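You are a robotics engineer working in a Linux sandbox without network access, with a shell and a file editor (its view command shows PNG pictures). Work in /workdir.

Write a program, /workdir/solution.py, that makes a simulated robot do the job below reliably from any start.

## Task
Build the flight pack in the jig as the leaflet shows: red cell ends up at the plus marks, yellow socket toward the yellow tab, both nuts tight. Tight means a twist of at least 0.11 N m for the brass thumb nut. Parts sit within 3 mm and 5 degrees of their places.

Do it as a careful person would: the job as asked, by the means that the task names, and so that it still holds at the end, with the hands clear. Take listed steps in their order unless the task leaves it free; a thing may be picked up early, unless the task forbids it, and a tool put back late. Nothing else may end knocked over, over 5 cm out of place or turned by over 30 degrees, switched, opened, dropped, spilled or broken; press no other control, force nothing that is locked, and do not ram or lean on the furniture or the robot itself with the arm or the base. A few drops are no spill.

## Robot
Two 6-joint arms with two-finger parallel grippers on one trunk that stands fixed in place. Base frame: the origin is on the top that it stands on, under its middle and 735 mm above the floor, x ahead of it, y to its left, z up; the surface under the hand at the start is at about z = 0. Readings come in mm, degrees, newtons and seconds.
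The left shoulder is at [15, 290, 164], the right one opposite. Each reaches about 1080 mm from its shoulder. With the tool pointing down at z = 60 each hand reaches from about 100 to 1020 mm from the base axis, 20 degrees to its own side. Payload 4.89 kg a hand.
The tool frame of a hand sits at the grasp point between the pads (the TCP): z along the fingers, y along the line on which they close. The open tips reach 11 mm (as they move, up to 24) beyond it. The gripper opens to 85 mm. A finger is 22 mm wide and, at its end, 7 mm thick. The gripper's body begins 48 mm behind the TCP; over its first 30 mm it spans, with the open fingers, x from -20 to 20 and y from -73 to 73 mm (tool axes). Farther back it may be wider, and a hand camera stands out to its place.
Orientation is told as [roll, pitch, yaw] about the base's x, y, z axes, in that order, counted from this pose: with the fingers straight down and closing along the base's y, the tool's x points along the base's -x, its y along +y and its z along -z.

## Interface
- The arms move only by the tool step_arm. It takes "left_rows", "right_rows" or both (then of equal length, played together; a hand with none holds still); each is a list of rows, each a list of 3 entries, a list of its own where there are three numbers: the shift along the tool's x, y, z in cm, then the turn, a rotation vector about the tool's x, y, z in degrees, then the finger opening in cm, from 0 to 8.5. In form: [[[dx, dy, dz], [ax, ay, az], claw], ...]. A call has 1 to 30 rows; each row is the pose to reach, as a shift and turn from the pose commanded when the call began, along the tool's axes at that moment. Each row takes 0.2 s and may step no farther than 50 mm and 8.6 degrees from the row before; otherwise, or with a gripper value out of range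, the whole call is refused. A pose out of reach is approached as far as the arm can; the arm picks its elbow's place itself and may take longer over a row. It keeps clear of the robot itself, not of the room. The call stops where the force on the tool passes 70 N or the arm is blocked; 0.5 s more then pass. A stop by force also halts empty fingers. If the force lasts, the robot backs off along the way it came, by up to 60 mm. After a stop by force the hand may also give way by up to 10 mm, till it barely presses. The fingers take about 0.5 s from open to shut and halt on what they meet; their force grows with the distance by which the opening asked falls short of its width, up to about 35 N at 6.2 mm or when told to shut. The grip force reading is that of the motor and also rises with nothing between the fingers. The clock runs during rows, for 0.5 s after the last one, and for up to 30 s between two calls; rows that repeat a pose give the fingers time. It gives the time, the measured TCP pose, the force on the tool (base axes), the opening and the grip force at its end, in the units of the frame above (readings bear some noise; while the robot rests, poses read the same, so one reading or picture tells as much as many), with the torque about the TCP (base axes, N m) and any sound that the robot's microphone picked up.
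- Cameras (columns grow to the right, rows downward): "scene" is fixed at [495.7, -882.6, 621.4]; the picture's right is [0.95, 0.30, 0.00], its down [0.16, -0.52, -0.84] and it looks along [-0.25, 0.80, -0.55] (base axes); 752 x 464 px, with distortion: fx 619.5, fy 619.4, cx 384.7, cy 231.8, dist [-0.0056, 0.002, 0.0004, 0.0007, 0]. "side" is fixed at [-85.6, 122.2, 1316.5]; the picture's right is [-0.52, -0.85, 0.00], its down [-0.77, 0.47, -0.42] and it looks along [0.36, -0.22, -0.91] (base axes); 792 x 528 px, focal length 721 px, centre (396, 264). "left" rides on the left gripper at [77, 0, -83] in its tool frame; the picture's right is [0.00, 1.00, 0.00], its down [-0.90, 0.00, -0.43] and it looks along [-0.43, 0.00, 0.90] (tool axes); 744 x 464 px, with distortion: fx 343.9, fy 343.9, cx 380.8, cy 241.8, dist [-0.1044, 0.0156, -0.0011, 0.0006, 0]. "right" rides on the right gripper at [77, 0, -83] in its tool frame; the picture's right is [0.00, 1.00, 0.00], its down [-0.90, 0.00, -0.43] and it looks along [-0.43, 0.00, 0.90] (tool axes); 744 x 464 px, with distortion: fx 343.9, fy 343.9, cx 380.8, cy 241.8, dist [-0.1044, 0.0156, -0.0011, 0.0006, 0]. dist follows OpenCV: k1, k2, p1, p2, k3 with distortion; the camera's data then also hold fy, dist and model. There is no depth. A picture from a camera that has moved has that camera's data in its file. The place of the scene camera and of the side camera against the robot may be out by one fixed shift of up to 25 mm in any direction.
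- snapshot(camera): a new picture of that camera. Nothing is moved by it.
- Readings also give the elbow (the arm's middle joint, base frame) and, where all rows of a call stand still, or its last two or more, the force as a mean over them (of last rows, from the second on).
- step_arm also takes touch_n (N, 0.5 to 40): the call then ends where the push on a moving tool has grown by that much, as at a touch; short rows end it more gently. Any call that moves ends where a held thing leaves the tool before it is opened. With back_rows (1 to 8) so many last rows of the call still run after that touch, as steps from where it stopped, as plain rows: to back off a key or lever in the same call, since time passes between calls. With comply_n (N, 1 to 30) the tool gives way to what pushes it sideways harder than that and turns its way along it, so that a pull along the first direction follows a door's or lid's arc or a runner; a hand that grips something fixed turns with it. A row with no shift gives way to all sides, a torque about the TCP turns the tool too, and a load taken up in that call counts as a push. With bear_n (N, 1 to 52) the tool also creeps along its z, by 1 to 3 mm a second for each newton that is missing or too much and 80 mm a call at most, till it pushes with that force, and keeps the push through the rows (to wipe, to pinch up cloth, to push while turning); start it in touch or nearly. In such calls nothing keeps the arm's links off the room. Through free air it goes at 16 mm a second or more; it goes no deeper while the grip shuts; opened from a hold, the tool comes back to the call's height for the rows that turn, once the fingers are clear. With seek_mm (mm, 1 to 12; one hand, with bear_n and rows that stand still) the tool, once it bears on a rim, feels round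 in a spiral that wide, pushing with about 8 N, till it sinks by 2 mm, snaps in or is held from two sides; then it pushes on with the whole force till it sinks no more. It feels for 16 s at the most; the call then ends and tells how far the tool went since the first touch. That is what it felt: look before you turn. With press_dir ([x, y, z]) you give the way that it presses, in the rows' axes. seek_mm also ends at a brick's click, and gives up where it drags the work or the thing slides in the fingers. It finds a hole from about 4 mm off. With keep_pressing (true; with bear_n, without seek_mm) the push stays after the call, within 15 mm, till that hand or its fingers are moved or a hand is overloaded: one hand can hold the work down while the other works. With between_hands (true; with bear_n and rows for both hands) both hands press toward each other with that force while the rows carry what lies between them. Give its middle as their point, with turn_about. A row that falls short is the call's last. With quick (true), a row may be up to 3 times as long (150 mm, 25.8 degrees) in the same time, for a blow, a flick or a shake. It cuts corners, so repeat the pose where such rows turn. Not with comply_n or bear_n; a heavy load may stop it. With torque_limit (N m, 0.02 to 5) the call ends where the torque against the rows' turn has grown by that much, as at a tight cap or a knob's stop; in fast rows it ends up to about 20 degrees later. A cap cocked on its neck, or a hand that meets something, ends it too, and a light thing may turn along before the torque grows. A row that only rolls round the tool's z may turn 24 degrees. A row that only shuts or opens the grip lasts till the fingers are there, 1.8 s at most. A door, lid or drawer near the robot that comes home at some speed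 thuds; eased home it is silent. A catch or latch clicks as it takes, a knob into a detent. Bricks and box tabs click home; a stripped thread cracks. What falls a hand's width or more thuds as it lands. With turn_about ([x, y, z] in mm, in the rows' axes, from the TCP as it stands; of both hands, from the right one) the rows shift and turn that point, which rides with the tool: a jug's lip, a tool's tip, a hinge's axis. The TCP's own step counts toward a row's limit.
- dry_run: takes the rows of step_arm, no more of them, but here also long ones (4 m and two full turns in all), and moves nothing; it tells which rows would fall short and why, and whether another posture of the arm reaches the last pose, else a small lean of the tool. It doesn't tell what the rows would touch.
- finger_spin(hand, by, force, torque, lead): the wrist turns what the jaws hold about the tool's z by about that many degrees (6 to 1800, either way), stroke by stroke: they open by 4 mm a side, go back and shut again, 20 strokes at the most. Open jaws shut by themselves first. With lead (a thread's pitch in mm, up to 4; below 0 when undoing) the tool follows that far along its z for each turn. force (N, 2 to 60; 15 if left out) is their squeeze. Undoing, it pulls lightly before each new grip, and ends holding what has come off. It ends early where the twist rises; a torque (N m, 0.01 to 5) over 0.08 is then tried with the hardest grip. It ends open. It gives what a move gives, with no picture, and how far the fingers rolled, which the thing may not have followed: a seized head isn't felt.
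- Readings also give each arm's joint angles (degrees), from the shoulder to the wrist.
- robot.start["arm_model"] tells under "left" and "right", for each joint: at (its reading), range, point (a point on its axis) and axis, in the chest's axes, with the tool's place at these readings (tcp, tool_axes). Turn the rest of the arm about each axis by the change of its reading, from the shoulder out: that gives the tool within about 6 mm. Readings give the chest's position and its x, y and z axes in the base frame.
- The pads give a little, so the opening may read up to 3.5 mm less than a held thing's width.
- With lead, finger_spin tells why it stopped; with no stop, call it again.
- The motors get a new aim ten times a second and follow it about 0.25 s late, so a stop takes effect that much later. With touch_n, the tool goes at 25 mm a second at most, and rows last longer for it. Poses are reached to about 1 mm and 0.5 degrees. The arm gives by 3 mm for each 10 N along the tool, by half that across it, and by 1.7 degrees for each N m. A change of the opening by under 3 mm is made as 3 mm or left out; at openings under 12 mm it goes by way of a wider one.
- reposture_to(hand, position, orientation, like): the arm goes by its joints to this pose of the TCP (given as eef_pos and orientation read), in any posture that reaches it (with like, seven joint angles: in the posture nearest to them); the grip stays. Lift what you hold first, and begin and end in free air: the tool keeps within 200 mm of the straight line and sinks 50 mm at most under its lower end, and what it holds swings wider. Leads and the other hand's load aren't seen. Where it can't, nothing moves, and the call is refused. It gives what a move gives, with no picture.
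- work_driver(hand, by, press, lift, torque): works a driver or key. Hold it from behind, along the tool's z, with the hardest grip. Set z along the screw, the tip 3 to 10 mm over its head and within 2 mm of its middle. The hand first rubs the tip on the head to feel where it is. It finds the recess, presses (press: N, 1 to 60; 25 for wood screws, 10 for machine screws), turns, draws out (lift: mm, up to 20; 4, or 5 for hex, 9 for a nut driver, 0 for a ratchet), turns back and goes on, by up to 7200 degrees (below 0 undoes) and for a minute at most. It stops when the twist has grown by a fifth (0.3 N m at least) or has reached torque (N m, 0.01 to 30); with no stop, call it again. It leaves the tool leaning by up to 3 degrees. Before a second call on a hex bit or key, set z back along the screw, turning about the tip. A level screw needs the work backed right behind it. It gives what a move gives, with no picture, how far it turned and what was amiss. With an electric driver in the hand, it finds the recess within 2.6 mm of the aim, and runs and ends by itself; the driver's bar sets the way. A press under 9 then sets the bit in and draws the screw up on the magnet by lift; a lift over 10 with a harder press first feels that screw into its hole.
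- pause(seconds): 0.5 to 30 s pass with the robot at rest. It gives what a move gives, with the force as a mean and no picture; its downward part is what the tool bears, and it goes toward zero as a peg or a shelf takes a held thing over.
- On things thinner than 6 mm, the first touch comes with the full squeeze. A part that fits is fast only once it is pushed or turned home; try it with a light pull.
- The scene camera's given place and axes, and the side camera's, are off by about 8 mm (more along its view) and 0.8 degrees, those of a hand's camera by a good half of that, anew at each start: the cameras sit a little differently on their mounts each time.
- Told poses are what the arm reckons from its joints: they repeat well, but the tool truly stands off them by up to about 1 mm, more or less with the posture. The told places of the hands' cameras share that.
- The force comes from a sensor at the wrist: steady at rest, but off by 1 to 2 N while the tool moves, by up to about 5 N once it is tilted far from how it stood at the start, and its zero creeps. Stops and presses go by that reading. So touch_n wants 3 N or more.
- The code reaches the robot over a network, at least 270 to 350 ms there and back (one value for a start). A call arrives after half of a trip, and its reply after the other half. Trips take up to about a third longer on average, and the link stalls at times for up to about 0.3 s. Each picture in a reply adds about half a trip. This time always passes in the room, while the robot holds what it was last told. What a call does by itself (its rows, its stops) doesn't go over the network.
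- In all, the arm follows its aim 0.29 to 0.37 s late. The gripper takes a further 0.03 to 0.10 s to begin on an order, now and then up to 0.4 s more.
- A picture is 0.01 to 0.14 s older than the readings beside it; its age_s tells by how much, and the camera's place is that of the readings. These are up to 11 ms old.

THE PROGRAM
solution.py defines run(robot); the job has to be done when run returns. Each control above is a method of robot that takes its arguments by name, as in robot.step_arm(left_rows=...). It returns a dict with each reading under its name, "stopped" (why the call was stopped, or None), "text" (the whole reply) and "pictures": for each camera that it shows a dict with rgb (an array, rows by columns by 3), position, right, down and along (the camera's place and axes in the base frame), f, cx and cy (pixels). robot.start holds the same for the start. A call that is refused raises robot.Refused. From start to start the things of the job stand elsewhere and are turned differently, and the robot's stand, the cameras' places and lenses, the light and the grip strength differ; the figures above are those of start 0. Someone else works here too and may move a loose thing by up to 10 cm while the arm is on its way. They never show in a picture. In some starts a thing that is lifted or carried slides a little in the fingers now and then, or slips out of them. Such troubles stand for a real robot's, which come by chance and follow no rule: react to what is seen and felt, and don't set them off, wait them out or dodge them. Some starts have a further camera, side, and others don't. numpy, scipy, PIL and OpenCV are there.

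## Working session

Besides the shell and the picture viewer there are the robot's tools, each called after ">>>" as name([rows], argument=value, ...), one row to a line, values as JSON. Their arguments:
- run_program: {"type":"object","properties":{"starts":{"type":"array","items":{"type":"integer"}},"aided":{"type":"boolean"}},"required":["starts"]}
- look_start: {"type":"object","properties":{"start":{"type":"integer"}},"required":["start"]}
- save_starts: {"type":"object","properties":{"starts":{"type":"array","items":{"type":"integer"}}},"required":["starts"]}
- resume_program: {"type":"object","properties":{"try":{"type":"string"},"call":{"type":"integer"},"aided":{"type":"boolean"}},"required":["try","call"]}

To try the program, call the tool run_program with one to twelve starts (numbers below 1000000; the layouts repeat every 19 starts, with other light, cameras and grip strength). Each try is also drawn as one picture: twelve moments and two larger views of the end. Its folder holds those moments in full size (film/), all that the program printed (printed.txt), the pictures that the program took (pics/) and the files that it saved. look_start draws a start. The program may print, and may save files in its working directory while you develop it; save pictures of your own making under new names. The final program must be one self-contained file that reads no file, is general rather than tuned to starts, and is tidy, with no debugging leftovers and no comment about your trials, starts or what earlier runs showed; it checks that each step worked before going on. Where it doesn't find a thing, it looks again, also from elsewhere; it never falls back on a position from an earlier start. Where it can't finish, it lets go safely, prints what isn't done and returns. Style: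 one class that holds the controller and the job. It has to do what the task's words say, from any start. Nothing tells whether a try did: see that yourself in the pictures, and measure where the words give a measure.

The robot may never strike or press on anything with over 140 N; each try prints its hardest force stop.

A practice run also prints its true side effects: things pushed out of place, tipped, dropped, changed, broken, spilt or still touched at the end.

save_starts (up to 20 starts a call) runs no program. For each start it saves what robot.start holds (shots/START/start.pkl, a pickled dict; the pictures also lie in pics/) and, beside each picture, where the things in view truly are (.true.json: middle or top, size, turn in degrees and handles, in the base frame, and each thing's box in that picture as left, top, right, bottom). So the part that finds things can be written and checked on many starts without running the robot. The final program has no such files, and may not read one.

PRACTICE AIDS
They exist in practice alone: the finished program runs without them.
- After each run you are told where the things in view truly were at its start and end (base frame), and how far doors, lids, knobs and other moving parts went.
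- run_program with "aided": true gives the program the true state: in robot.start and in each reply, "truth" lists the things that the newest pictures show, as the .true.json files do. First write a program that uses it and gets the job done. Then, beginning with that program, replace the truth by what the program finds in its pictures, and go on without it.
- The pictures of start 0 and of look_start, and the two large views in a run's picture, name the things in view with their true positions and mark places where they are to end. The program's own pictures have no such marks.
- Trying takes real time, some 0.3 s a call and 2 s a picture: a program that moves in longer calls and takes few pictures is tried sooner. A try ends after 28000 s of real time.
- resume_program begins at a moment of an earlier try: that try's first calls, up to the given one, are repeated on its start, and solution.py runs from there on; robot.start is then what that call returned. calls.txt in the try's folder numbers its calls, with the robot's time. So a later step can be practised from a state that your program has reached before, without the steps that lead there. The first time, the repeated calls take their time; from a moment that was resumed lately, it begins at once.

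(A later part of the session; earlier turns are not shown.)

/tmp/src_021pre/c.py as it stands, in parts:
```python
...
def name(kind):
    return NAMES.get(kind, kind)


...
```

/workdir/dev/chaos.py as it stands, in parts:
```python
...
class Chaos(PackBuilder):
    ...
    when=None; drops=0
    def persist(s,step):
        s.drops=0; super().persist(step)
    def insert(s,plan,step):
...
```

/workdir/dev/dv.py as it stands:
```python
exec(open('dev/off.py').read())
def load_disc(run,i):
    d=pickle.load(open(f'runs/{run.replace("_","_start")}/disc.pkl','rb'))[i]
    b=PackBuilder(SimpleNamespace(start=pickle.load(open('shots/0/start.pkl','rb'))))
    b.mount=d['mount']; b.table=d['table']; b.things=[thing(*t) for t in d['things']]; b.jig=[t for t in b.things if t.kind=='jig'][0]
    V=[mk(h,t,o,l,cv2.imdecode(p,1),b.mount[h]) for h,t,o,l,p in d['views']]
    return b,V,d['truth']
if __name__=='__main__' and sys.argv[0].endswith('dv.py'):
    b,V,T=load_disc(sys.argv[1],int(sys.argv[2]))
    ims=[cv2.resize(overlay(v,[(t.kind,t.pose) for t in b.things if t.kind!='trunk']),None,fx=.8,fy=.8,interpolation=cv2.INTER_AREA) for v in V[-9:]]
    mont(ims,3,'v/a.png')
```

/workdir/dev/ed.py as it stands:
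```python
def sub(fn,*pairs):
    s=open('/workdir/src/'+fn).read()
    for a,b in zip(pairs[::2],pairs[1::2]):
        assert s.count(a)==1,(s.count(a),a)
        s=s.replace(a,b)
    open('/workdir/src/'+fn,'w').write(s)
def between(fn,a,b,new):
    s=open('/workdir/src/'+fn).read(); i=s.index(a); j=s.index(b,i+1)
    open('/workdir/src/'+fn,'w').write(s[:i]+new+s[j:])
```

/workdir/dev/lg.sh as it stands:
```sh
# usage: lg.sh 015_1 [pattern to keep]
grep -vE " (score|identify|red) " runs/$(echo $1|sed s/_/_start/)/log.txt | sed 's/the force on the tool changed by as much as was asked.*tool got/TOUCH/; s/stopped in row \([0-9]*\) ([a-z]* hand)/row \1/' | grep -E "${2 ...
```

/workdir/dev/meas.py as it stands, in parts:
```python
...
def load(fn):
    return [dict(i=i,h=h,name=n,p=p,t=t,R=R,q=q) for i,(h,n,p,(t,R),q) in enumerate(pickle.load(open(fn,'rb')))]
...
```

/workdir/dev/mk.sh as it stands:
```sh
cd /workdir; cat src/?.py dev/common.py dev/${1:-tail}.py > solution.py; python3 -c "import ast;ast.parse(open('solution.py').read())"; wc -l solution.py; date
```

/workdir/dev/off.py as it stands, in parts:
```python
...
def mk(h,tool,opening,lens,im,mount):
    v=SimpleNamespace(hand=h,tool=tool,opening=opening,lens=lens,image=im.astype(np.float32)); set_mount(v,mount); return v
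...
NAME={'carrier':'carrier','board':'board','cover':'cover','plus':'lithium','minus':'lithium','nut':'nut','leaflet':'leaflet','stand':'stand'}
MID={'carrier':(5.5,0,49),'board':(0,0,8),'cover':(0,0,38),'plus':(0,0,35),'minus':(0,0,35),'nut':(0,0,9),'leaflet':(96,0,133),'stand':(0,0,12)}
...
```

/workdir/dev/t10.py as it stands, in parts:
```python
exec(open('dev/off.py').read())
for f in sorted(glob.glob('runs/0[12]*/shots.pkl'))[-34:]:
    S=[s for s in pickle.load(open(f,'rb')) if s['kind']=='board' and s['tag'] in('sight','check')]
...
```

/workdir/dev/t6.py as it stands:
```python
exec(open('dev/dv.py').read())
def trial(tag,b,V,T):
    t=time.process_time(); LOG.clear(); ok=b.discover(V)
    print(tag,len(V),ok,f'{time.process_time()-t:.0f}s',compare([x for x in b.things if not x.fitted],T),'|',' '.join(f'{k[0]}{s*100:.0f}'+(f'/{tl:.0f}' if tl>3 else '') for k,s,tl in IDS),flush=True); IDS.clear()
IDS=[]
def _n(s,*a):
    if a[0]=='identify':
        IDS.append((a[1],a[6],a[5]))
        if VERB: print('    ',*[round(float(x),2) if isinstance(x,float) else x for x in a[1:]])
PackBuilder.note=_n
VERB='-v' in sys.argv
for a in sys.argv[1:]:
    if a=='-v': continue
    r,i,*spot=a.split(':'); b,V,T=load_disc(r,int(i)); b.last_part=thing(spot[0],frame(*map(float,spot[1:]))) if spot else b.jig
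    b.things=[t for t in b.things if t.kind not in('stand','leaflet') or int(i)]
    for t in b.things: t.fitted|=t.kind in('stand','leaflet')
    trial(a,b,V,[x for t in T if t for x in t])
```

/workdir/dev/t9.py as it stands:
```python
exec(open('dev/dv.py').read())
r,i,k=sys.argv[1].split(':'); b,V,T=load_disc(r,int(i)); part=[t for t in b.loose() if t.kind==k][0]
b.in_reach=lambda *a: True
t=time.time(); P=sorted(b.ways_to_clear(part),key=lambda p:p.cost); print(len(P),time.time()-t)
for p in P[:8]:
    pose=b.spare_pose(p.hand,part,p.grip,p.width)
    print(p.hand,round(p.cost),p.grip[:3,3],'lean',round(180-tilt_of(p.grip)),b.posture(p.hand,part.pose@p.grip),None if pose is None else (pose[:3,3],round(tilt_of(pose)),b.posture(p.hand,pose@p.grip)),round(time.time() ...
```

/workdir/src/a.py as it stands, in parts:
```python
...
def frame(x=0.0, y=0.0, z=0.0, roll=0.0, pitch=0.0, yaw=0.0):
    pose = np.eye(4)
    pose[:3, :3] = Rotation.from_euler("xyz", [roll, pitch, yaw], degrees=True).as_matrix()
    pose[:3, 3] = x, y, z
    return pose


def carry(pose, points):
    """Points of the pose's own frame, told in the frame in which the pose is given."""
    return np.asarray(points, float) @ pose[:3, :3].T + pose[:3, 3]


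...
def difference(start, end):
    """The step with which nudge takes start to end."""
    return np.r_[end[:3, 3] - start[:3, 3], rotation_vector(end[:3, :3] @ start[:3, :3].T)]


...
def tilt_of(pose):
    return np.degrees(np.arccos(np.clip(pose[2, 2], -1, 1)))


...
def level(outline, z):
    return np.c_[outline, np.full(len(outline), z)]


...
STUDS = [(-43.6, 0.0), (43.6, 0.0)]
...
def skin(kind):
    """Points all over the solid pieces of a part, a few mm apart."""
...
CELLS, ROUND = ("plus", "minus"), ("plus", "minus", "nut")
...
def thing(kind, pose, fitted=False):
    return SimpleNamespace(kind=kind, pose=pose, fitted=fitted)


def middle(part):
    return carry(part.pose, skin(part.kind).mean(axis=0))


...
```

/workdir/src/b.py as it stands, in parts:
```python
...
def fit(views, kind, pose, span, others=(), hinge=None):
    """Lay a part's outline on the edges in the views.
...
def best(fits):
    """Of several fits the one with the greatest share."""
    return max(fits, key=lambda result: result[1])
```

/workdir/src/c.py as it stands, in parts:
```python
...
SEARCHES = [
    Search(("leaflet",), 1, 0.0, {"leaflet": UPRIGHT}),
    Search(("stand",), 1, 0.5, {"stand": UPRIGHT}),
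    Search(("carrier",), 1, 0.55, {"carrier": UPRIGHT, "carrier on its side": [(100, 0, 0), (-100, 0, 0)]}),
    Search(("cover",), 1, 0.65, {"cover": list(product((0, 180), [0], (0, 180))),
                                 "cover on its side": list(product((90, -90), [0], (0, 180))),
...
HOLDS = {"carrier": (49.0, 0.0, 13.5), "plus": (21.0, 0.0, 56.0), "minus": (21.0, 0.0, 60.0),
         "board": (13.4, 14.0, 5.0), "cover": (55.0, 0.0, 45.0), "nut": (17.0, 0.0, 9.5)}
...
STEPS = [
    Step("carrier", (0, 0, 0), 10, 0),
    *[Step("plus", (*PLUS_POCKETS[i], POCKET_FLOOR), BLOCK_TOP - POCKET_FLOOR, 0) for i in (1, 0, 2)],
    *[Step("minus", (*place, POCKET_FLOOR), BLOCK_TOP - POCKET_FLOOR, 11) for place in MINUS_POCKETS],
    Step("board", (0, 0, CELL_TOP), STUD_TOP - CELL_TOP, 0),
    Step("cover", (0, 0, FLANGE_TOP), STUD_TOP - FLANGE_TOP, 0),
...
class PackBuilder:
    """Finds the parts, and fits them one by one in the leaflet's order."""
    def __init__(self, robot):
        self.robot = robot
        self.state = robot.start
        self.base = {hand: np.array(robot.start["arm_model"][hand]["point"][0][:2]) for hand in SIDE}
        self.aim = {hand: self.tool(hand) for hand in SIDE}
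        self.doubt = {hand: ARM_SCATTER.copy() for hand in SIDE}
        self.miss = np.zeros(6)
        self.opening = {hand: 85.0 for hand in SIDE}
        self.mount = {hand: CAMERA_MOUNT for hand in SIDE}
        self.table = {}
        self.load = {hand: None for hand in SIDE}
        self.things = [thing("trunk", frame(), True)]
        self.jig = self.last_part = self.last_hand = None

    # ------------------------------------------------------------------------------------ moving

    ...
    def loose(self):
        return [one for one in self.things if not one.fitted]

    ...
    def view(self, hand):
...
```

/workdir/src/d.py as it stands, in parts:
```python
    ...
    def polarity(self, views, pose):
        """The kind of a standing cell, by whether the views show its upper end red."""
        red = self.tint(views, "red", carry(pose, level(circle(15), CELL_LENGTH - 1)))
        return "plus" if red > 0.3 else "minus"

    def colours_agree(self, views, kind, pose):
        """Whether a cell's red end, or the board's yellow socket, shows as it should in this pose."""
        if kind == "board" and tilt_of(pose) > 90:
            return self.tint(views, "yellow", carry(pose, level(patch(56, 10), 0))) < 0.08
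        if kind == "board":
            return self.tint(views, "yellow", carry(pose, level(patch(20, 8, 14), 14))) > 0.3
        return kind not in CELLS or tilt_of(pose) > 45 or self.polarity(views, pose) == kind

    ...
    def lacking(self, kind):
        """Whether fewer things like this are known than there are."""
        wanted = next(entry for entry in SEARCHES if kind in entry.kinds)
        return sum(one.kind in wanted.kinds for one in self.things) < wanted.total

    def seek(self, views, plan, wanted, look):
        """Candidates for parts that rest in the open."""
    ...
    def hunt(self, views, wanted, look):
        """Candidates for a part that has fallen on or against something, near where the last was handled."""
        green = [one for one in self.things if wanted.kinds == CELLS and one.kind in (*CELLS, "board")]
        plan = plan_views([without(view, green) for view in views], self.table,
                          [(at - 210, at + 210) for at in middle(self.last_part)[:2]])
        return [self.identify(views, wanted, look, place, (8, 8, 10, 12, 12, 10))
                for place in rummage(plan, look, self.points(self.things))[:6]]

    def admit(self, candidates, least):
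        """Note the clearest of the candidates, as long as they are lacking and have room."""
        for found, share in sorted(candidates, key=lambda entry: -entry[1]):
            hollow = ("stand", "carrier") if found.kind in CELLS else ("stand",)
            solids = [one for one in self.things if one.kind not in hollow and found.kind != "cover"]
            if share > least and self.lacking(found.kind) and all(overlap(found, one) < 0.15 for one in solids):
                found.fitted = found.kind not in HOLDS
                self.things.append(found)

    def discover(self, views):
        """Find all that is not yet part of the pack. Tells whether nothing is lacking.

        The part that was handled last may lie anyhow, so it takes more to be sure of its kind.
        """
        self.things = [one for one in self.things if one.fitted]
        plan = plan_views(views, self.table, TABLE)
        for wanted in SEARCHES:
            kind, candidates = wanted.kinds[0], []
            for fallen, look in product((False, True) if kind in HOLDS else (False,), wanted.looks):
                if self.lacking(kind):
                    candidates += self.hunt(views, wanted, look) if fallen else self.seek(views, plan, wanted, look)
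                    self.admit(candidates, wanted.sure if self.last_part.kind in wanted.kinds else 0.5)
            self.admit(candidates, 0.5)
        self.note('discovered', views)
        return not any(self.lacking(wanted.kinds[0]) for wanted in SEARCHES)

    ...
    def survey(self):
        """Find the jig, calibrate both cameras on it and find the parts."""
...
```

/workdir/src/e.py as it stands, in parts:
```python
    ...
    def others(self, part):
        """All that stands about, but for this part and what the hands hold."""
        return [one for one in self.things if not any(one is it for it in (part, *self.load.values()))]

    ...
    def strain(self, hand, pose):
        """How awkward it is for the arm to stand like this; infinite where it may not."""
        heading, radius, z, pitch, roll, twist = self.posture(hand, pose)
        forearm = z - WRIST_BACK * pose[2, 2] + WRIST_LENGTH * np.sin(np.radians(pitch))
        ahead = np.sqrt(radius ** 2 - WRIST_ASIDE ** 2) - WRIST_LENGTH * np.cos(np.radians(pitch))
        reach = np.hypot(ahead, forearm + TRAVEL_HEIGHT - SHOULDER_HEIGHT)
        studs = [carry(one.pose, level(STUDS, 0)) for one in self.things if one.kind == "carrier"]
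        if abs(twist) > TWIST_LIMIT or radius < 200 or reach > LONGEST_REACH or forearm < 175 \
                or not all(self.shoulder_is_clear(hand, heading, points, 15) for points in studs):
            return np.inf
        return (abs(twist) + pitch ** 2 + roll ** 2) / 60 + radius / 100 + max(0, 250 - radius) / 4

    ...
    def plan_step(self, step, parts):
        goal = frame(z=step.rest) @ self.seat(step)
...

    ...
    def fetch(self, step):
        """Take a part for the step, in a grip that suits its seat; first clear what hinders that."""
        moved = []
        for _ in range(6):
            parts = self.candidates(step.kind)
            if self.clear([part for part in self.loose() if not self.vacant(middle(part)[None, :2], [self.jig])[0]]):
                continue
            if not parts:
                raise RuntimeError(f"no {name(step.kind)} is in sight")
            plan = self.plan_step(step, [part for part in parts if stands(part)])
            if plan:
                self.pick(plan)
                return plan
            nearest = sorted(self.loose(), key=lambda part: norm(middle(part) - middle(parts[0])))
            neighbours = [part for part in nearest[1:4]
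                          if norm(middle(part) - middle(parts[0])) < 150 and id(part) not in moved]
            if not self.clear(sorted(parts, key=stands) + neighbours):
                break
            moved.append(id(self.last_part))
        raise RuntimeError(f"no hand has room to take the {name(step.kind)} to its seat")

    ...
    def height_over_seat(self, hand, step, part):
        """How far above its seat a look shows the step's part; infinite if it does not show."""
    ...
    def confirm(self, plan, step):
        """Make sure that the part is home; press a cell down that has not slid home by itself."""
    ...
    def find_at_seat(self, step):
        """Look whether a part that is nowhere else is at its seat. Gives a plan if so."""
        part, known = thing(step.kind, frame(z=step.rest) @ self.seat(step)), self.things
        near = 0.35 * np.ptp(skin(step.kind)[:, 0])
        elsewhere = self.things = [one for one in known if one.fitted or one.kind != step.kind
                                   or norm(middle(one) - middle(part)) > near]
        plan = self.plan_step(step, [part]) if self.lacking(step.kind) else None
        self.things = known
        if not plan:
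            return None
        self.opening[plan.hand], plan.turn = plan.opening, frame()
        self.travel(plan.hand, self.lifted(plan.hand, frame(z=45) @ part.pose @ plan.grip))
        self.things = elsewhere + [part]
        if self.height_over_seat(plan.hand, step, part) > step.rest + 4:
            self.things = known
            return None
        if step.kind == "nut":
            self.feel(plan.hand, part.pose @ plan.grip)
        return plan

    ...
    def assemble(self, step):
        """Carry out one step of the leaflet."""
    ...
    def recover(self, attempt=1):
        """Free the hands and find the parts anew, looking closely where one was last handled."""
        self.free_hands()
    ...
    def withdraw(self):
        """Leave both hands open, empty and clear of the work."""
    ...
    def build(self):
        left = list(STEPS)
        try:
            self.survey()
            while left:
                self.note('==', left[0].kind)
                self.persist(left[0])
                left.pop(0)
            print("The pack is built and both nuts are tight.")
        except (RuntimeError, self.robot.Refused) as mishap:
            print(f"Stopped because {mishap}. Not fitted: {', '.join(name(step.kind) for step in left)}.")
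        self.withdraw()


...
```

```bash
cd /workdir && ls runs | tail -6 && sh dev/lg.sh 026_5 "plan|aside|MISHAP|DROP|discovered|held|check" 250 | awk '/DROP minus/{f=1} f' | sed "s/\['persist.*//" | head -24; echo; sh dev/lg.sh 026_2 "plan|aside|MISHAP|DROP|discovered|check" 250 | awk '/DROP minus/{f=1} f' | sed "s/\['persist.*//" | head -24
```

```text
024_start4
025_start0
026_start2
026_start5
026_start6
026_start7
244 587s DROP minus [392.2  73.4 159. ]
245 589s MISHAP RuntimeError: the red-down cell has slipped out of the fingers 
278 648s discovered 3 cover(282,-183,-89) board(433,-153,-17) minus(235,248,50) minus(234,299,54) minus(383,86,-56,z20,tilt14) nut(195,107,-9) nut(316,61,-100)
281 683s plan minus left [235.03 247.52   4.  ] tilt 0 lean 0 at [ 0.   0.  83.9] open 37.0 cost 26.12 1
292 705s held minus #45 0.9 [ 0.   -0.19 -0.37 -0.04  0.01 -0.  ]
298 715s held minus #48 0.89 [-1.42 -0.06  1.03 -0.03  1.23  0.  ]
300 717s held minus #49 0.82 [-0.58  0.05  1.04  0.    0.5   0.  ]
306 726s held minus #52 0.92 [-1.4  -0.16  1.7  -0.06  1.23  0.  ]
308 729s held minus #53 0.93 [-0.72 -0.05  1.68 -0.01  0.63 -0.  ]
308 729s MISHAP RuntimeError: the red-down cell has shifted too far in the fingers 
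309 729s aside [240.17  20.09  -1.  ] 0.0 tool tilt 1.15
347 803s discovered 4 cover(282,-183,-89) board(433,-153,-17) minus(233,300,2) minus(240,21,177) minus(389,77,-52,z16,tilt5) nut(195,107,-83) nut(315,61,-120)
350 838s plan minus left [233.38 300.02   4.  ] tilt 12 lean 12 at [ 3.72  0.   85.66] open 37.0 cost 26.07 1
361 861s held minus #57 0.72 [-0.16  0.    0.27 -0.03  0.13  0.  ]
367 871s held minus #60 0.67 [-0.89 -0.12  0.11 -0.04  0.75  0.  ]
369 873s held minus #61 0.58 [-0.22 -0.1   0.37 -0.04  0.19  0.  ]
375 883s held minus #64 0.65 [-0.9  -0.07  0.01 -0.04  0.76  0.  ]
377 885s held minus #65 0.71 [-1.24 -0.45  3.23 -0.14 -0.54 -0.  ]
383 895s held minus #68 0.68 [-0.92 -0.08 -0.08 -0.03  0.81  0.  ]
385 897s held minus #69 0.6 [-0.57 -0.15  0.5  -0.03  0.51  0.  ]
385 897s MISHAP RuntimeError: the red-down cell has shifted too far in the fingers 
386 897s aside [400.17 220.09  -1.  ] 0.0 tool tilt 11.81
424 975s discovered 5 cover(282,-183,-89) board(434,-153,-17) minus(240,21,78) minus(401,220,-107) minus(399,75,-166,z18,tilt7) nut(195,108,7) nut(316,61,139)
427 1011s plan minus left [400.97 220.28  -1.  ] tilt 0 lean 0 at [ 0.   0.  83.9] open 37.0 cost 26.58 1

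237 581s DROP minus [392.1  72.8 208.6]
238 583s MISHAP RuntimeError: the red-down cell has slipped out of the fingers 
265 627s discovered 3 cover(548,-292,173) board(226,-223,70) minus(207,240,60) minus(216,291,10) plus(448,190,-74,z11,tilt90) nut(273,35,27) nut(316,-51,75)
268 662s plan minus left [216.3  291.01   4.  ] tilt 12 lean 12 at [ 3.59 -0.96 85.66] open 37.0 cost 26.49 1
288 701s check minus #47 0.83 [ 0.29  0.12  0.98  0.03 -0.02 -0.01]
290 701s plan minus left [206.89 240.01   4.  ] tilt 12 lean 12 at [ 0.96 -3.59 85.66] open 37.0 cost 26.59 1
302 730s DROP minus [366.3  46.1 169. ]
303 732s MISHAP RuntimeError: the red-down cell has slipped out of the fingers 
336 789s discovered 4 cover(549,-292,173) board(226,-223,70) minus(468,122,106,z11,tilt90) minus(368,44,93,z17,tilt4) nut(273,35,-3) nut(316,-51,57)
339 824s plan minus left [468.04 122.19  10.71] tilt 45 lean 45 at [-14.78   0.    70.78] open 37.0 cost 94.0 1
348 845s aside [380.09 219.83  -1.  ] 0.0 tool tilt 45.2
357 868s plan minus left [380.09 219.83  -1.  ] tilt 0 lean 0 at [ 0.   0.  83.9] open 37.0 cost 26.53 1
384 934s MISHAP RuntimeError: the red-down cell has shifted too far in the fingers 
385 934s aside [240.   119.81  -1.  ] 0.0 tool tilt 1.9
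423 1010s discovered 5 cover(548,-292,173) board(227,-224,70) minus(240,119,-161) minus(361,52,-24,z18,tilt7) nut(273,35,103) nut(316,-51,148)
426 1045s plan minus left [240.34 118.91  -1.  ] tilt 0 lean 0 at [ 0.   0.  83.9] open 37.0 cost 26.28 1
453 1090s MISHAP RuntimeError: the red-down cell has shifted too far in the fingers 
454 1090s aside [239.9  119.83  -1.  ] 0.0 tool tilt 1.99
492 1166s discovered 6 cover(549,-292,173) board(226,-224,71) minus(360,52,-22,z17,tilt7) minus(241,120,31) nut(273,35,169) nut(316,-51,34)
495 1201s plan minus left [240.56 119.52  -0.76] tilt 0 lean 0 at [ 0.   0.  83.9] open 37.0 cost 26.32 1
530 1258s MISHAP RuntimeError: the red-down cell has shifted too far in the fingers 
531 1258s aside [240.1  120.17  -1.  ] 0.0 tool tilt 3.22
569 1334s discovered 7 cover(548,-292,173) board(227,-223,71) minus(241,120,5) minus(361,51,-20,z17,tilt6) nut(273,35,161) nut(316,-51,120)
572 1369s plan minus left [240.69 119.64  -1.  ] tilt 0 lean 0 at [ 0.   0.  83.9] open 37.0 cost 26.26 1
```

```bash
cd /workdir && sh dev/lg.sh 026_6 "plan|aside|MISHAP|DROP|discovered|check|off" 220 | awk '/DROP minus/{f=1} f' | sed "s/\['persist.*//" | head -34; echo; sh dev/lg.sh 025_0 "plan|aside|MISHAP|DROP|discovered|check|reply" 200 | sed "s/\['persist.*//" | head -16
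```

```text
333 823s DROP minus [368.7 -49.9 134.3]
334 825s MISHAP RuntimeError: the red-down cell has slipped out of the fingers 
367 885s discovered 4 cover(376,-217,91) board(271,-177,15) minus(368,110,121) minus(368,-50,-18,z17) nut(301,6,2) nut(261,58,-11)
370 920s plan minus left [367.63 109.99   4.  ] tilt 0 lean 0 at [ 0.   0.  83.9] open 37.0 cost 27.76 1
378 937s MISHAP RuntimeError: the red-down cell has slipped out of the fingers 
411 998s discovered 5 cover(376,-217,90) board(271,-177,16) minus(367,109,143) minus(359,-58,40,z18,tilt11) nut(260,58,-17) nut(301,6,63)
414 1034s plan minus left [367.28 109.02   4.  ] tilt 0 lean 0 at [ 0.   0.  83.9] open 37.0 cost 27.85 1
431 1066s off [-1.49  0.4  69.04  0.85  0.68 -0.15]
439 1078s off [-1.24  1.43 69.4   1.16  0.93 -0.18]
447 1090s off [-0.54  0.58 69.32  0.85  0.79 -0.14]
455 1102s off [-0.46  0.42 69.25  0.86  0.85 -0.14]
463 1114s off [-0.3   0.43 69.56  0.6   0.45  0.35]
471 1126s off [-0.54 -0.56 69.55  0.78  1.07  0.03]
472 1128s MISHAP RuntimeError: the red-down cell does not go in 
473 1128s aside [239.83 -59.9   -1.  ] 0.0 tool tilt 5.47
511 1204s discovered 6 cover(376,-217,91) board(271,-177,15) minus(239,-59,5) minus(381,-60,141,z19,tilt13) nut(260,57,-65) nut(302,6,-34)
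513 1204s plan minus right [238.67 -59.14  -1.  ] tilt 12 lean 12 at [-2.63 -2.63 85.66] open 37.0 cost 26.55 1
530 1265s off [ 0.48 -0.94 68.98 -0.9   0.21 -0.23]
538 1277s off [ 0.53 -0.67 69.37 -0.74  0.17 -0.17]
546 1290s off [-0.42 -1.16 69.58 -0.81  0.33  0.25]
554 1302s off [ 0.55 -0.67 69.3  -0.65 -0.1   0.25]
562 1315s off [ 0.31 -0.21 69.57 -0.61  0.12  0.11]
570 1327s off [ 0.38 -0.97 69.57 -0.65 -0.14  0.03]
571 1330s MISHAP RuntimeError: the red-down cell does not go in 
572 1330s aside [240.17 -59.91  -1.  ] 0.0 tool tilt 16.82
612 1415s discovered 7 cover(376,-217,91) board(271,-177,15) minus(368,-50,-15,z18) minus(240,-60,70) nut(260,58,-124) nut(301,6,-148)
614 1415s plan minus right [239.79 -59.63  -1.6 ] tilt 0 lean 0 at [ 0.   0.  83.9] open 37.0 cost 26.74 1
631 1475s off [-1.12  0.85 68.8  -0.52  1.    0.12]
639 1487s off [-0.88  0.28 68.82 -0.65  1.23  0.1 ]
647 1499s off [-1.2   0.51 68.93 -0.73  0.77  0.09]
655 1511s off [-0.95  0.09 68.76 -0.35  0.69 -0.41]
663 1523s off [-1.22  0.14 69.08 -0.34  1.03  0.1 ]
665 1525s MISHAP RuntimeError: the red-down cell has shifted too far in the fingers 
666 1525s aside [239.91 -59.83  -1.  ] 0.0 tool tilt 5.57

51 291s discovered 0 carrier(329,34,89,z55,tilt93) cover(431,-347,-137) board(148,-168,29) plus(151,109,46) plus(419,199,-159) plus(345,160,-78) minus(290,84,-110) minus(350,84,-89) nut(205,-83,-7) nu
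69 355s discovered 1 carrier(329,35,93,z54,tilt93) cover(431,-348,-137) board(149,-168,29) plus(151,109,50) plus(419,199,-149) plus(345,160,157) minus(290,83,28) minus(351,88,-103,tilt4) nut(205,-83,-
87 421s discovered 2 cover(431,-348,-137) board(149,-167,29) plus(151,109,54) plus(419,199,-134) plus(345,160,-118) minus(290,136,16) minus(290,83,-8) minus(352,82,147) nut(205,-83,-18) nut(92,-59,8)
105 487s discovered 3 cover(431,-348,-137) board(149,-167,29) plus(151,109,52) plus(419,199,-153) plus(345,160,-135) minus(290,136,10) minus(290,83,2) minus(351,84,-113) nut(205,-83,-13) nut(92,-58,10
107 487s plan carrier right [330.29 -99.97  12.  ] tilt 0 lean 0 at [ 0.   0.  34.3] open 65.0 cost 23.36 1
109 523s check carrier #0 0.33 [ 0.47 -0.35 -1.37 -0.01 -0.04  0.07]
109 523s MISHAP RuntimeError: no carrier is in sight 
143 587s discovered 4 carrier(329,35,93,z54,tilt93) cover(431,-347,-137) board(149,-167,29) plus(419,199,-86) plus(345,160,-149) plus(151,109,15) minus(351,83,-163) minus(290,135,-22) minus(291,83,-23
146 622s plan carrier left [329.22  34.82  54.22] tilt 48 lean 45 at [50.59  0.   33.59] open 65.0 cost 91.53 1
155 638s aside [320.67 341.12   0.  ] 0.0 tool tilt 45.05
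158 656s reply left row 29: TOUCH [296.1 296.8  35.4] 49.2
194 720s discovered 5 carrier(320,341,-120) cover(431,-347,-137) board(149,-167,29) plus(345,160,179) plus(419,199,177) minus(290,84,58) plus(152,110,46) minus(350,84,127) minus(290,135,32) nut(205,-8
197 749s plan carrier left [320.4  340.78   0.  ] tilt 0 lean 0 at [ 0.   0.  34.3] open 65.0 cost 23.63 1
206 773s reply left row 6: the held thing left the tool; the commanded pose is now the measured one [319.4 340.2 157.9] 0.0
206 773s MISHAP RuntimeError: the carrier has slipped out of the fingers 
233 826s discovered 6 carrier(268,375,-117,z29,tilt100) cover(431,-347,-137) board(149,-167,29) plus(345,160,-136) plus(419,199,-118) minus(290,84,30) minus(350,84,153) plus(151,110,-26) minus(290,135
```

```bash
cd /workdir && cat > dev/t11.py <<'E'
exec(open('dev/dv.py').read())
import collections
R=collections.defaultdict(list)
for r in sys.argv[1:]:
    f=f'runs/{r.replace("_","_start")}/'
    D=pickle.load(open(f+'disc.pkl','rb')); n=len(D); tab=D[0]['table']; del D
    # single close views: the seats that are still empty when a check is made
    b=PackBuilder(SimpleNamespace(start=pickle.load(open('shots/0/start.pkl','rb')))); b.table=tab
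    for s in pickle.load(open(f+'shots.pkl','rb')):
        if s['tag']!='check' or not s['truth']: continue
        h,t,op,l,p=s['view']; v=mk(h,t,op,l,cv2.imdecode(p,1),s['mount']); b.things=[thing(*x) for x in s['things'] if x[2]]+[thing(s['kind'],s['pose'],True)]
        b.jig=[x for x in b.things if x.kind=='jig'][0]; b.view=lambda h:v; b.show=lambda tag,v,k,p,sh,d: R['view '+k].append(round(float(sh),2)) if b.colours_agree([v],k,p) else None
        k=sum(x.kind in HOLDS for x in b.things)
        if k<11 and s['share']>.55: b.height_over_seat(h,STEPS[k],None)
    last=None
    for i in range(1,n):
        b,V,T=load_disc(r,i); T=[x for t in T if t for x in t]; b.things=[t for t in b.things if t.fitted]; k=sum(x.kind in HOLDS for x in b.things)
        if k>10 or last==k: continue
        last=k
        for st in STEPS[k:7] if 0<k<7 else STEPS[k:k+1]:
            seat=b.seat(st); w=next(e for e in SEARCHES if st.kind in e.kinds); c=carry(seat,MID[st.kind])
            there=any(NAME[st.kind] in x['name'] and norm((x['centre']-c)[:2])<4 and abs(x['centre'][2]-c[2])<13 for x in T)
            kind=b.polarity(V,seat) if st.kind in CELLS else st.kind
            pose,sh=best(fit(V,kind,frame(z=z)@seat,(2,2,5,1,1,1),b.things) for z in {0,st.rest})
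            R[('there ' if there else 'empty ')+w.kinds[0]].append(round(float(sh*b.colours_agree(V,kind,pose)),2))
for k in sorted(R): print(k,sorted(R[k]))
E
(python3 dev/t11.py 026_2 026_5 026_6 026_7 > /tmp/o1 2>&1 & python3 dev/t11.py 024_2 024_3 024_4 022_2 > /tmp/o2 2>&1; wait); cut -c1-260 /tmp/o1 /tmp/o2
```

```text
empty carrier [0.15, 0.19, 0.25, 0.27]
empty cover [0.32]
empty nut [0.11]
empty plus [0.17, 0.18, 0.21, 0.24, 0.25, 0.26, 0.27, 0.27, 0.27, 0.28, 0.3, 0.31, 0.31, 0.33, 0.33, 0.35, 0.36, 0.36, 0.37, 0.37, 0.38, 0.39, 0.39, 0.41]
there board [0.71]
there nut [0.82]
there plus [0.6, 0.68, 0.74]
view cover [0.43, 0.47]
view minus [0.0, 0.0, 0.13, 0.31, 0.34, 0.37, 0.43, 0.47, 0.48]
view nut [0.0, 0.14, 0.19]
empty board [0.0, 0.0, 0.0]
empty carrier [0.09, 0.11, 0.2]
empty cover [0.38]
empty nut [0.07, 0.1, 0.11, 0.11, 0.13, 0.14]
empty plus [0.24, 0.25, 0.26, 0.26, 0.27, 0.27, 0.27, 0.28, 0.29, 0.31, 0.32, 0.33, 0.34, 0.35, 0.38, 0.4, 0.41, 0.41, 0.41, 0.45, 0.47]
there board [0.7]
there carrier [0.78]
there cover [0.76, 0.87, 0.9]
there nut [0.74]
there plus [0.6, 0.79]
view cover [0.34, 0.35, 0.37, 0.4]
view minus [0.0, 0.0, 0.16, 0.29, 0.33, 0.36, 0.38, 0.4, 0.42, 0.44, 0.46, 0.47, 0.5, 0.53, 0.54]
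view nut [0.06, 0.07, 0.07, 0.08, 0.16, 0.18, 0.2, 0.23, 0.23, 0.24, 0.25, 0.26]
```

```bash
cd /workdir && python3 - <<'E'
exec(open('dev/ed.py').read())
sub('c.py','''        self.jig = self.last_part = self.last_hand = None
''','''        self.jig = self.last_part = self.last_hand = None
        self.steps = list(STEPS)
''','''        studs = [carry(one.pose, level(STUDS, 0)) for one in self.things if one.kind == "carrier"]
''','''        studs = [carry(one.pose, level(STUDS, 0)) for one in self.things
                 if one.kind == "carrier" and tilt_of(one.pose) < 95]
''')
sub('d.py','''    def admit(self''','''    def sighting(self, views, kind, step, others):
        """The pose of a part at or just above a step's seat, and the share of its outline that shows."""
        pose, share = best(fit(views, kind, frame(z=z) @ self.seat(step), (2, 2, 5, 1, 1, 1), others)
                           for z in {0, step.rest})
        return thing(kind, pose), share * (tilt_of(pose) < 3 and self.colours_agree(views, kind, pose))

    def check_seats(self, views, wanted):
        """Candidates for a part that has fallen into a free seat."""
        return [self.sighting(views, self.polarity(views, self.seat(step)) if step.kind in CELLS else step.kind,
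                              step, self.things) for step in self.steps if step.kind in wanted.kinds]

    def admit(self''')
between('d.py','''            kind, candidates = wanted.kinds[0], []''','''        self.note('discovered\'''','''            kind, candidates = wanted.kinds[0], []
            least = wanted.sure if self.last_part.kind in wanted.kinds else 0.5
            for look in wanted.looks:
                if self.lacking(kind):
                    candidates += self.seek(views, plan, wanted, look)
                    self.admit(candidates, least)
            if self.lacking(kind):
                self.admit(self.check_seats(views, wanted), 0.54)
            for look in wanted.looks:
                if self.lacking(kind) and kind in HOLDS:
                    candidates += self.hunt(views, wanted, look)
                    self.admit(candidates, least)
            self.admit(candidates, 0.5)
''')
between('e.py','''        view, seat = self.view(hand), self.seat(step)''','''    def confirm(self''','''        view = self.view(hand)
        found, share = self.sighting([view], step.kind, step, self.others(part))
        self.show('check', view, step.kind, found.pose, share, difference(self.seat(step), found.pose))
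        return (found.pose - self.seat(step))[2, 3] if share > 0.55 else np.inf

''')
between('e.py','    def find_at_seat(self','''        plan = self.plan_step(step, [part]) if''','''    def occupants(self, step):
        """The loose parts of the step's kind that are in or right above its seat."""
        near = 0.55 * np.ptp(skin(step.kind)[:, 0])
        return [part for part in self.loose()
                if part.kind == step.kind and norm(middle(part)[:2] - self.seat(step)[:2, 3]) < near]

    def find_at_seat(self, step):
        """Look whether a part that is nowhere else is at its seat. Gives a plan if so."""
        part, known = thing(step.kind, frame(z=step.rest) @ self.seat(step)), self.things
        doubles = [id(one) for one in self.occupants(step)[:1]]
        elsewhere = self.things = [one for one in known if id(one) not in doubles]
''')
sub('e.py','''            if not parts:
                raise RuntimeError(f"no {name(step.kind)} is in sight")
''','''            if self.occupants(step):
                raise RuntimeError(f"a {name(step.kind)} lies in the way at the seat")
            if not parts:
                raise RuntimeError(f"no {name(step.kind)} is in sight")
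''','''            - 0.3 * np.maximum(np.max(radii, axis=0) - 720, 0)
''','''            - 0.3 * np.maximum(np.max(radii, axis=0) - 720, 0) - 0.3 * np.maximum(330 - np.min(radii, axis=0), 0)
''')
between('e.py','    def assemble(self','''        for _ in range(3):
            if plan is None''','''    def assemble(self):
        """Carry out the leaflet's next step. Of like steps, one whose part has fallen into its seat is first."""
        alike = [step for step in self.steps if step.kind == self.steps[0].kind]
        step = next(filter(self.occupants, alike), alike[0])
        plan = self.find_at_seat(step)
''')
sub('e.py','''        self.confirm(plan, step)

    def free_hands''','''        self.confirm(plan, step)
        self.steps.remove(step)

    def free_hands''')
between('e.py','    def persist(self','    def withdraw(self','''    def persist(self):
        """Carry out the next step; after a mishap, recover and try again."""
        kind = self.steps[0].kind
        for attempt in range(7):
            try:
                if attempt:
                    self.recover(attempt)
                return self.assemble()
            except (RuntimeError, self.robot.Refused) as mishap:
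                print(f"While fitting the {name(kind)}: {mishap}.")
                self.note('mishap')
        raise RuntimeError(f"the {name(kind)} could not be fitted")

''')
between('e.py','    def build(self','''        self.withdraw()

''','''    def build(self):
        try:
            self.survey()
            while self.steps:
                self.note('==', self.steps[0].kind)
                self.persist()
            print("The pack is built and both nuts are tight.")
        except (RuntimeError, self.robot.Refused) as mishap:
            left = ", ".join(name(step.kind) for step in self.steps)
            print(f"Stopped because {mishap}. Not fitted: {left}.")
''')
s=open('dev/chaos.py').read().replace("def persist(s,step):","def persist(s):").replace("super().persist(step)","super().persist()").replace('SEED=2','SEED=3'); open('dev/chaos.py','w').write(s)
s=open('dev/dv.py').read().replace("    V=[mk(","    b.steps=b.steps[sum(t.fitted and t.kind in HOLDS for t in b.things):]\n    V=[mk("); open('dev/dv.py','w').write(s)
E
sed -n '/def occupants/,/def free_hands/p' src/e.py; (python3 dev/t6.py 026_5:3:minus:392:73 026_6:4:minus:368:-50 026_6:5:minus:368:110 > /tmp/o1 2>&1 &
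python3 dev/t6.py 026_2:4:minus:366:46 024_3:6:minus:318:-103 024_3:12:cover:420:-280 > /tmp/o2 2>&1; wait); cut -c1-230 /tmp/o1 /tmp/o2; python3 dev/t9.py 025_0:6:carrier | head -4
```

```text
026_5:3:minus:392:73 13 True 60s cove:0/-0 boar:0/-0 minu:1 minu:1 minu:7 nut:0 nut:1 | c72 c53/180 b75 b52 u66 u73 u34/26 u63/13 u35/25 u29/43 u60/15 u36/29 n86 n77
026_6:4:minus:368:-50 13 True 75s cove:0/-0 boar:1/0 minu:1 minu:2 nut:1 nut:1 | c81 c50 b81 b63 u73 u68/4 u44/87 u40/32 u66/6 u30/19 u41/30 n77 n80
026_6:5:minus:368:110 13 True 72s cove:0/-1 boar:1/1 minu:1 minu:4 nut:1 nut:1 | c84 c48 b82 b65 u82 u36 u70/6 u39/13 u52/40 u63/13 u50/31 u48/50 n83 n83
026_2:4:minus:366:46 13 True 62s cove:1/-0 boar:1/0 minu:1!POL minu:2 nut:1 nut:1 | c85 c54 b73 u25 u39 u39 l83/90 u41/31 u77/4 u48/35 u37/84 u38/85 u38/63 n90 n84
024_3:6:minus:318:-103 13 False 95s cove:0/0 boar:1/0 minu:1 nut:1 nut:1 | c58 c31 c31 b65 b29/180 u66 u22 u23 u34/16 u39/21 u36/42 u38/33 u36/33 u31/22 l46/15 l36/24 l44/13 l36/25 l44/12 l36/31 n78 n86
024_3:12:cover:420:-280 13 True 74s cove:0/-0 boar:1/-0 nut:0 nut:1 | c79 c47 b51 b36/96 b28/65 b38/87 b71 b32/91 n80 n69
60 0.6407122611999512
right 102 [43.6  13.72 59.92] lean 60 [ 81.8  853.75  32.1   15.04 -37.51  66.2 ] (array([320.67, 341.12,   0.  ]), 0, array([ 44.99, 749.02,  59.92,  24.16,  56.77, 118.2 ])) 1
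right 103 [43.6  13.72 59.92] lean 60 [  81.8   853.75   32.1    15.04  -37.51 -113.8 ] (array([320.67, 341.12,   0.  ]), 0, array([ 44.99, 749.02,  59.92,  24.16,  56.77, -61.8 ])) 1
right 107 [43.6  13.72 59.92] lean 60 [ 81.8  853.75  32.1   15.04 -37.51  66.2 ] (array([320.67, 341.12,   0.  ]), 0, array([ 44.99, 749.02,  59.92,  24.16,  56.77, 118.2 ])) 1Traceback (most recent call last):
  File "<stdin>", line 2, in <module>
  File "<string>", line 4, in sub
AssertionError: (0, '        studs = [carry(one.pose, level(STUDS, 0)) for one in self.things if one.kind == "carrier"]\n')
```

```bash
cd /workdir && cat dev/ed.py; grep -n "self.steps" src/*.py; cat > /tmp/edit.py <<'E'
exec(open('dev/ed.py').read())
sub('c.py','''        self.jig = self.last_part = self.last_hand = None
''','''        self.jig = self.last_part = self.last_hand = None
        self.steps = list(STEPS)
''')
sub('e.py','''        studs = [carry(one.pose, level(STUDS, 0)) for one in self.things if one.kind == "carrier"]
''','''        studs = [carry(one.pose, level(STUDS, 0)) for one in self.things
                 if one.kind == "carrier" and tilt_of(one.pose) < 95]
''')
sub('d.py','''    def admit(self''','''    def sighting(self, views, kind, step, others):
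        """The pose of a part at or just above a step's seat, and the share of its outline that shows."""
        pose, share = best(fit(views, kind, frame(z=z) @ self.seat(step), (2, 2, 5, 1, 1, 1), others)
                           for z in {0, step.rest})
        return thing(kind, pose), share * (tilt_of(pose) < 3 and self.colours_agree(views, kind, pose))

    def check_seats(self, views, wanted):
        """Candidates for a part that has fallen into a free seat."""
        return [self.sighting(views, self.polarity(views, self.seat(step)) if step.kind in CELLS else step.kind,
                              step, self.things) for step in self.steps if step.kind in wanted.kinds]

    def admit(self''')
between('d.py','''            kind, candidates = wanted.kinds[0], []''','''        self.note('discovered\'''','''            kind, candidates = wanted.kinds[0], []
            least = wanted.sure if self.last_part.kind in wanted.kinds else 0.5
            for look in wanted.looks:
                if self.lacking(kind):
                    candidates += self.seek(views, plan, wanted, look)
                    self.admit(candidates, least)
            if self.lacking(kind):
                self.admit(self.check_seats(views, wanted), 0.54)
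            for look in wanted.looks:
                if self.lacking(kind) and kind in HOLDS:
                    candidates += self.hunt(views, wanted, look)
                    self.admit(candidates, least)
            self.admit(candidates, 0.5)
''')
between('e.py','''        view, seat = self.view(hand), self.seat(step)''','''    def confirm(self''','''        view = self.view(hand)
        found, share = self.sighting([view], step.kind, step, self.others(part))
        self.show('check', view, step.kind, found.pose, share, difference(self.seat(step), found.pose))
        return (found.pose - self.seat(step))[2, 3] if share > 0.55 else np.inf

''')
between('e.py','    def find_at_seat(self','''        plan = self.plan_step(step, [part]) if''','''    def occupants(self, step):
        """The loose parts of the step's kind that are in or right above its seat."""
        near = 0.55 * np.ptp(skin(step.kind)[:, 0])
        return [part for part in self.loose()
                if part.kind == step.kind and norm(middle(part)[:2] - self.seat(step)[:2, 3]) < near]

    def find_at_seat(self, step):
        """Look whether a part that is nowhere else is at its seat. Gives a plan if so."""
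        part, known = thing(step.kind, frame(z=step.rest) @ self.seat(step)), self.things
        doubles = [id(one) for one in self.occupants(step)[:1]]
        elsewhere = self.things = [one for one in known if id(one) not in doubles]
''')
sub('e.py','''            if not parts:
                raise RuntimeError(f"no {name(step.kind)} is in sight")
''','''            if self.occupants(step):
                raise RuntimeError(f"a {name(step.kind)} lies in the way at the seat")
            if not parts:
                raise RuntimeError(f"no {name(step.kind)} is in sight")
''','''            - 0.3 * np.maximum(np.max(radii, axis=0) - 720, 0)
''','''            - 0.3 * np.maximum(np.max(radii, axis=0) - 720, 0) - 0.3 * np.maximum(330 - np.min(radii, axis=0), 0)
''')
between('e.py','    def assemble(self','''        for _ in range(3):
            if plan is None''','''    def assemble(self):
        """Carry out the leaflet's next step. Of like steps, one whose part has fallen into its seat is first."""
        alike = [step for step in self.steps if step.kind == self.steps[0].kind]
        step = next(filter(self.occupants, alike), alike[0])
        plan = self.find_at_seat(step)
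''')
sub('e.py','''        self.confirm(plan, step)

    def free_hands''','''        self.confirm(plan, step)
        self.steps.remove(step)

    def free_hands''')
between('e.py','    def persist(self','    def withdraw(self','''    def persist(self):
        """Carry out the next step; after a mishap, recover and try again."""
        kind = self.steps[0].kind
        for attempt in range(7):
            try:
                if attempt:
                    self.recover(attempt)
                return self.assemble()
            except (RuntimeError, self.robot.Refused) as mishap:
                print(f"While fitting the {name(kind)}: {mishap}.")
                self.note('mishap')
        raise RuntimeError(f"the {name(kind)} could not be fitted")

''')
between('e.py','    def build(self','''        self.withdraw()

''','''    def build(self):
        try:
            self.survey()
            while self.steps:
                self.note('==', self.steps[0].kind)
                self.persist()
            print("The pack is built and both nuts are tight.")
        except (RuntimeError, self.robot.Refused) as mishap:
            left = ", ".join(name(step.kind) for step in self.steps)
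            print(f"Stopped because {mishap}. Not fitted: {left}.")
''')
s=open('dev/chaos.py').read().replace("def persist(s,step):","def persist(s):").replace("super().persist(step)","super().persist()").replace('SEED=2','SEED=3'); open('dev/chaos.py','w').write(s)
s=open('dev/dv.py').read().replace("    V=[mk(","    b.steps=b.steps[sum(t.fitted and t.kind in HOLDS for t in b.things):]\n    V=[mk("); open('dev/dv.py','w').write(s)
E
python3 /tmp/edit.py && sed -n '/def occupants/,/def free_hands/p' src/e.py && { (python3 dev/t6.py 026_5:3:minus:392:73 026_6:4:minus:368:-50 026_6:5:minus:368:110 > /tmp/o1 2>&1 &
python3 dev/t6.py 026_2:4:minus:366:46 024_3:6:minus:318:-103 024_3:12:cover:420:-280 > /tmp/o2 2>&1; wait); cut -c1-230 /tmp/o1 /tmp/o2; python3 dev/t9.py 025_0:6:carrier | head -4; }
```

```text
def sub(fn,*pairs):
    s=open('/workdir/src/'+fn).read()
    for a,b in zip(pairs[::2],pairs[1::2]):
        assert s.count(a)==1,(s.count(a),a)
        s=s.replace(a,b)
    open('/workdir/src/'+fn,'w').write(s)
def between(fn,a,b,new):
    s=open('/workdir/src/'+fn).read(); i=s.index(a); j=s.index(b,i+1)
    open('/workdir/src/'+fn,'w').write(s[:i]+new+s[j:])
    def occupants(self, step):
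        """The loose parts of the step's kind that are in or right above its seat."""
        near = 0.55 * np.ptp(skin(step.kind)[:, 0])
        return [part for part in self.loose()
                if part.kind == step.kind and norm(middle(part)[:2] - self.seat(step)[:2, 3]) < near]

    def find_at_seat(self, step):
        """Look whether a part that is nowhere else is at its seat. Gives a plan if so."""
        part, known = thing(step.kind, frame(z=step.rest) @ self.seat(step)), self.things
        doubles = [id(one) for one in self.occupants(step)[:1]]
        elsewhere = self.things = [one for one in known if id(one) not in doubles]
        plan = self.plan_step(step, [part]) if self.lacking(step.kind) else None
        self.things = known
        if not plan:
            return None
        self.opening[plan.hand], plan.turn = plan.opening, frame()
        self.travel(plan.hand, self.lifted(plan.hand, frame(z=45) @ part.pose @ plan.grip))
        self.things = elsewhere + [part]
        if self.height_over_seat(plan.hand, step, part) > step.rest + 4:
            self.things = known
            return None
        if step.kind == "nut":
            self.feel(plan.hand, part.pose @ plan.grip)
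        return plan

    # ------------------------------------------------------------------------------------ the job

    def assemble(self):
        """Carry out the leaflet's next step. Of like steps, one whose part has fallen into its seat is first."""
        alike = [step for step in self.steps if step.kind == self.steps[0].kind]
        step = next(filter(self.occupants, alike), alike[0])
        plan = self.find_at_seat(step)
        for _ in range(3):
            if plan is None:
                plan = self.fetch(step)
                plan = plan if self.insert(plan, step) else None
        if plan is None:
            raise RuntimeError("the nut finds no thread either way up")
        if step.kind == "nut":
            self.tighten(plan.hand, step)
        self.let_go(plan.hand, 5 if step.kind in ROUND else 10)
        self.confirm(plan, step)
        self.steps.remove(step)

    def free_hands(self):
026_5:3:minus:392:73 13 True 46s cove:0/-0 boar:0/-0 minu:1 minu:1 minu:0 nut:0 nut:1 | c72 c53/180 b75 b52 u66 u73 n86 n77
026_6:4:minus:368:-50 13 True 40s cove:0/-0 boar:1/0 minu:1 minu:1 nut:1 nut:1 | c81 c50 b81 b63 u73 n77 n80
026_6:5:minus:368:110 13 True 43s cove:0/-1 boar:1/1 minu:1 minu:1 nut:1 nut:1 | c84 c48 b82 b65 u82 u36 n83 n83
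026_2:4:minus:366:46 13 True 48s cove:1/-0 boar:1/0 minu:1!POL minu:1 nut:1 nut:1 | c85 c54 b73 u25 u39 u39 l83/90 n90 n84
024_3:6:minus:318:-103 13 True 42s cove:0/0 boar:1/0 minu:1 minu:1 nut:1 nut:1 | c58 c31 c31 b65 b29/180 u66 u22 u23 n78 n86
024_3:12:cover:420:-280 13 True 31s cove:0/-0 boar:1/-0 nut:0 nut:1 | c79 c47 n80 n69
60 0.8083877563476562
right 102 [43.6  13.72 59.92] lean 60 [ 81.8  853.75  32.1   15.04 -37.51  66.2 ] (array([340.67, 401.12,   0.  ]), 0, array([ 47.03, 809.77,  59.92,  21.25,  57.56, 114.74])) 1
right 103 [43.6  13.72 59.92] lean 60 [  81.8   853.75   32.1    15.04  -37.51 -113.8 ] (array([340.67, 401.12,   0.  ]), 0, array([ 47.03, 809.77,  59.92,  21.25,  57.56, -65.26])) 1
right 107 [43.6  13.72 59.92] lean 60 [ 81.8  853.75  32.1   15.04 -37.51  66.2 ] (array([340.67, 401.12,   0.  ]), 0, array([ 47.03, 809.77,  59.92,  21.25,  57.56, 114.74])) 1
```

```bash
cd /workdir && sh dev/lg.sh 026_7 "aside|MISHAP|DROP|thud|left the tool" 130 | sed "s/\['persist.*//"; echo; sh dev/lg.sh 024_4 "aside|DROP|thud|left the tool" 130; echo;  sh dev/lg.sh 024_3 "DROP|thud|left the tool" 130; sh dev/mk.sh chaos
```

```text
67 177s DROP carrier [380.5  49.6  85.6]
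68 179s MISHAP RuntimeError: the carrier has slipped out of the fingers 
71 187s reply left heard: thud [375.6  22.2 224.6] 85.2
114 298s aside [198.88  60.67   0.  ] 0.0 tool tilt 45.01
212 534s DROP plus [418.8 131.  205.8]
213 536s MISHAP RuntimeError: the red-up cell has slipped out of the fingers 
274 683s aside [519.96 139.91   0.  ] 0.0 tool tilt 59.8
342 832s DROP minus [360.9 122.3 214.4]
343 834s MISHAP RuntimeError: the red-down cell has slipped out of the fingers 
404 984s aside [240.    99.81  -1.  ] 0.0 tool tilt 45.3
452 1094s DROP board [380.6  34.3 150. ]
453 1096s MISHAP RuntimeError: the board has slipped out of the fingers 
510 1247s DROP cover [402.9  29.3 190.4]
511 1250s MISHAP RuntimeError: the cover has slipped out of the fingers 
541 1339s aside [ 519.93 -157.66   55.  ] 90.0 tool tilt 44.95
594 1482s aside [ 479.96 -159.94    0.  ] 0.0 tool tilt 45.0
671 1682s DROP nut [380.3  93.5 159.8]
672 1684s MISHAP RuntimeError: the nut has slipped out of the fingers 
753 1989s aside [392.09 224.53   8.38] 90.0 tool tilt 0.32
772 2032s aside [399.97 220.02   0.  ] 0.0 tool tilt 45.3
792 2082s DROP nut [380.4   5.5 153.9]
793 2084s MISHAP RuntimeError: the nut has slipped out of the fingers 

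67 170s DROP carrier [380.9 -49.3 128.8]
190 451s DROP minus [391.3 -26.3 208.6]
275 643s aside [448.11 111.71  10.59] 90.0 tool tilt 0.14
294 695s aside [440.06 119.82  -1.  ] 0.0 tool tilt 60.1
335 791s DROP board [ 346.  -138.   155.5]
405 959s DROP cover [381.1 -51.  191.5]
462 1130s DROP nut [314.2 -55.6 159.6]

65 158s DROP carrier [ 283.4 -162.5  161.2]
392 813s DROP plus [419.  -32.6 206.2]
433 915s reply right row 5: the held thing left the tool; the commanded pose is now the measured one [476.5  20.5 137.5] 0.0
566 1243s DROP minus [ 318.  -103.3  150.8]
689 1560s DROP board [ 330.1 -116.9  151.1]
926 2112s reply right row 6: the held thing left the tool; the commanded pose is now the measured one [200.8 -60.2 152.3] 0.0
1218 2738s reply right row 6: the held thing left the tool; the commanded pose is now the measured one [ 420.3 -280.6  184.3] 0.0
1267 2857s DROP cover [330.2 -99.5 185.1]
1309 2969s DROP nut [329.8 -57.2 153.9]
1372 3252s DROP nut [164.3  14.9 159.4]
1629 solution.py
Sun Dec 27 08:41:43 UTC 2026
```

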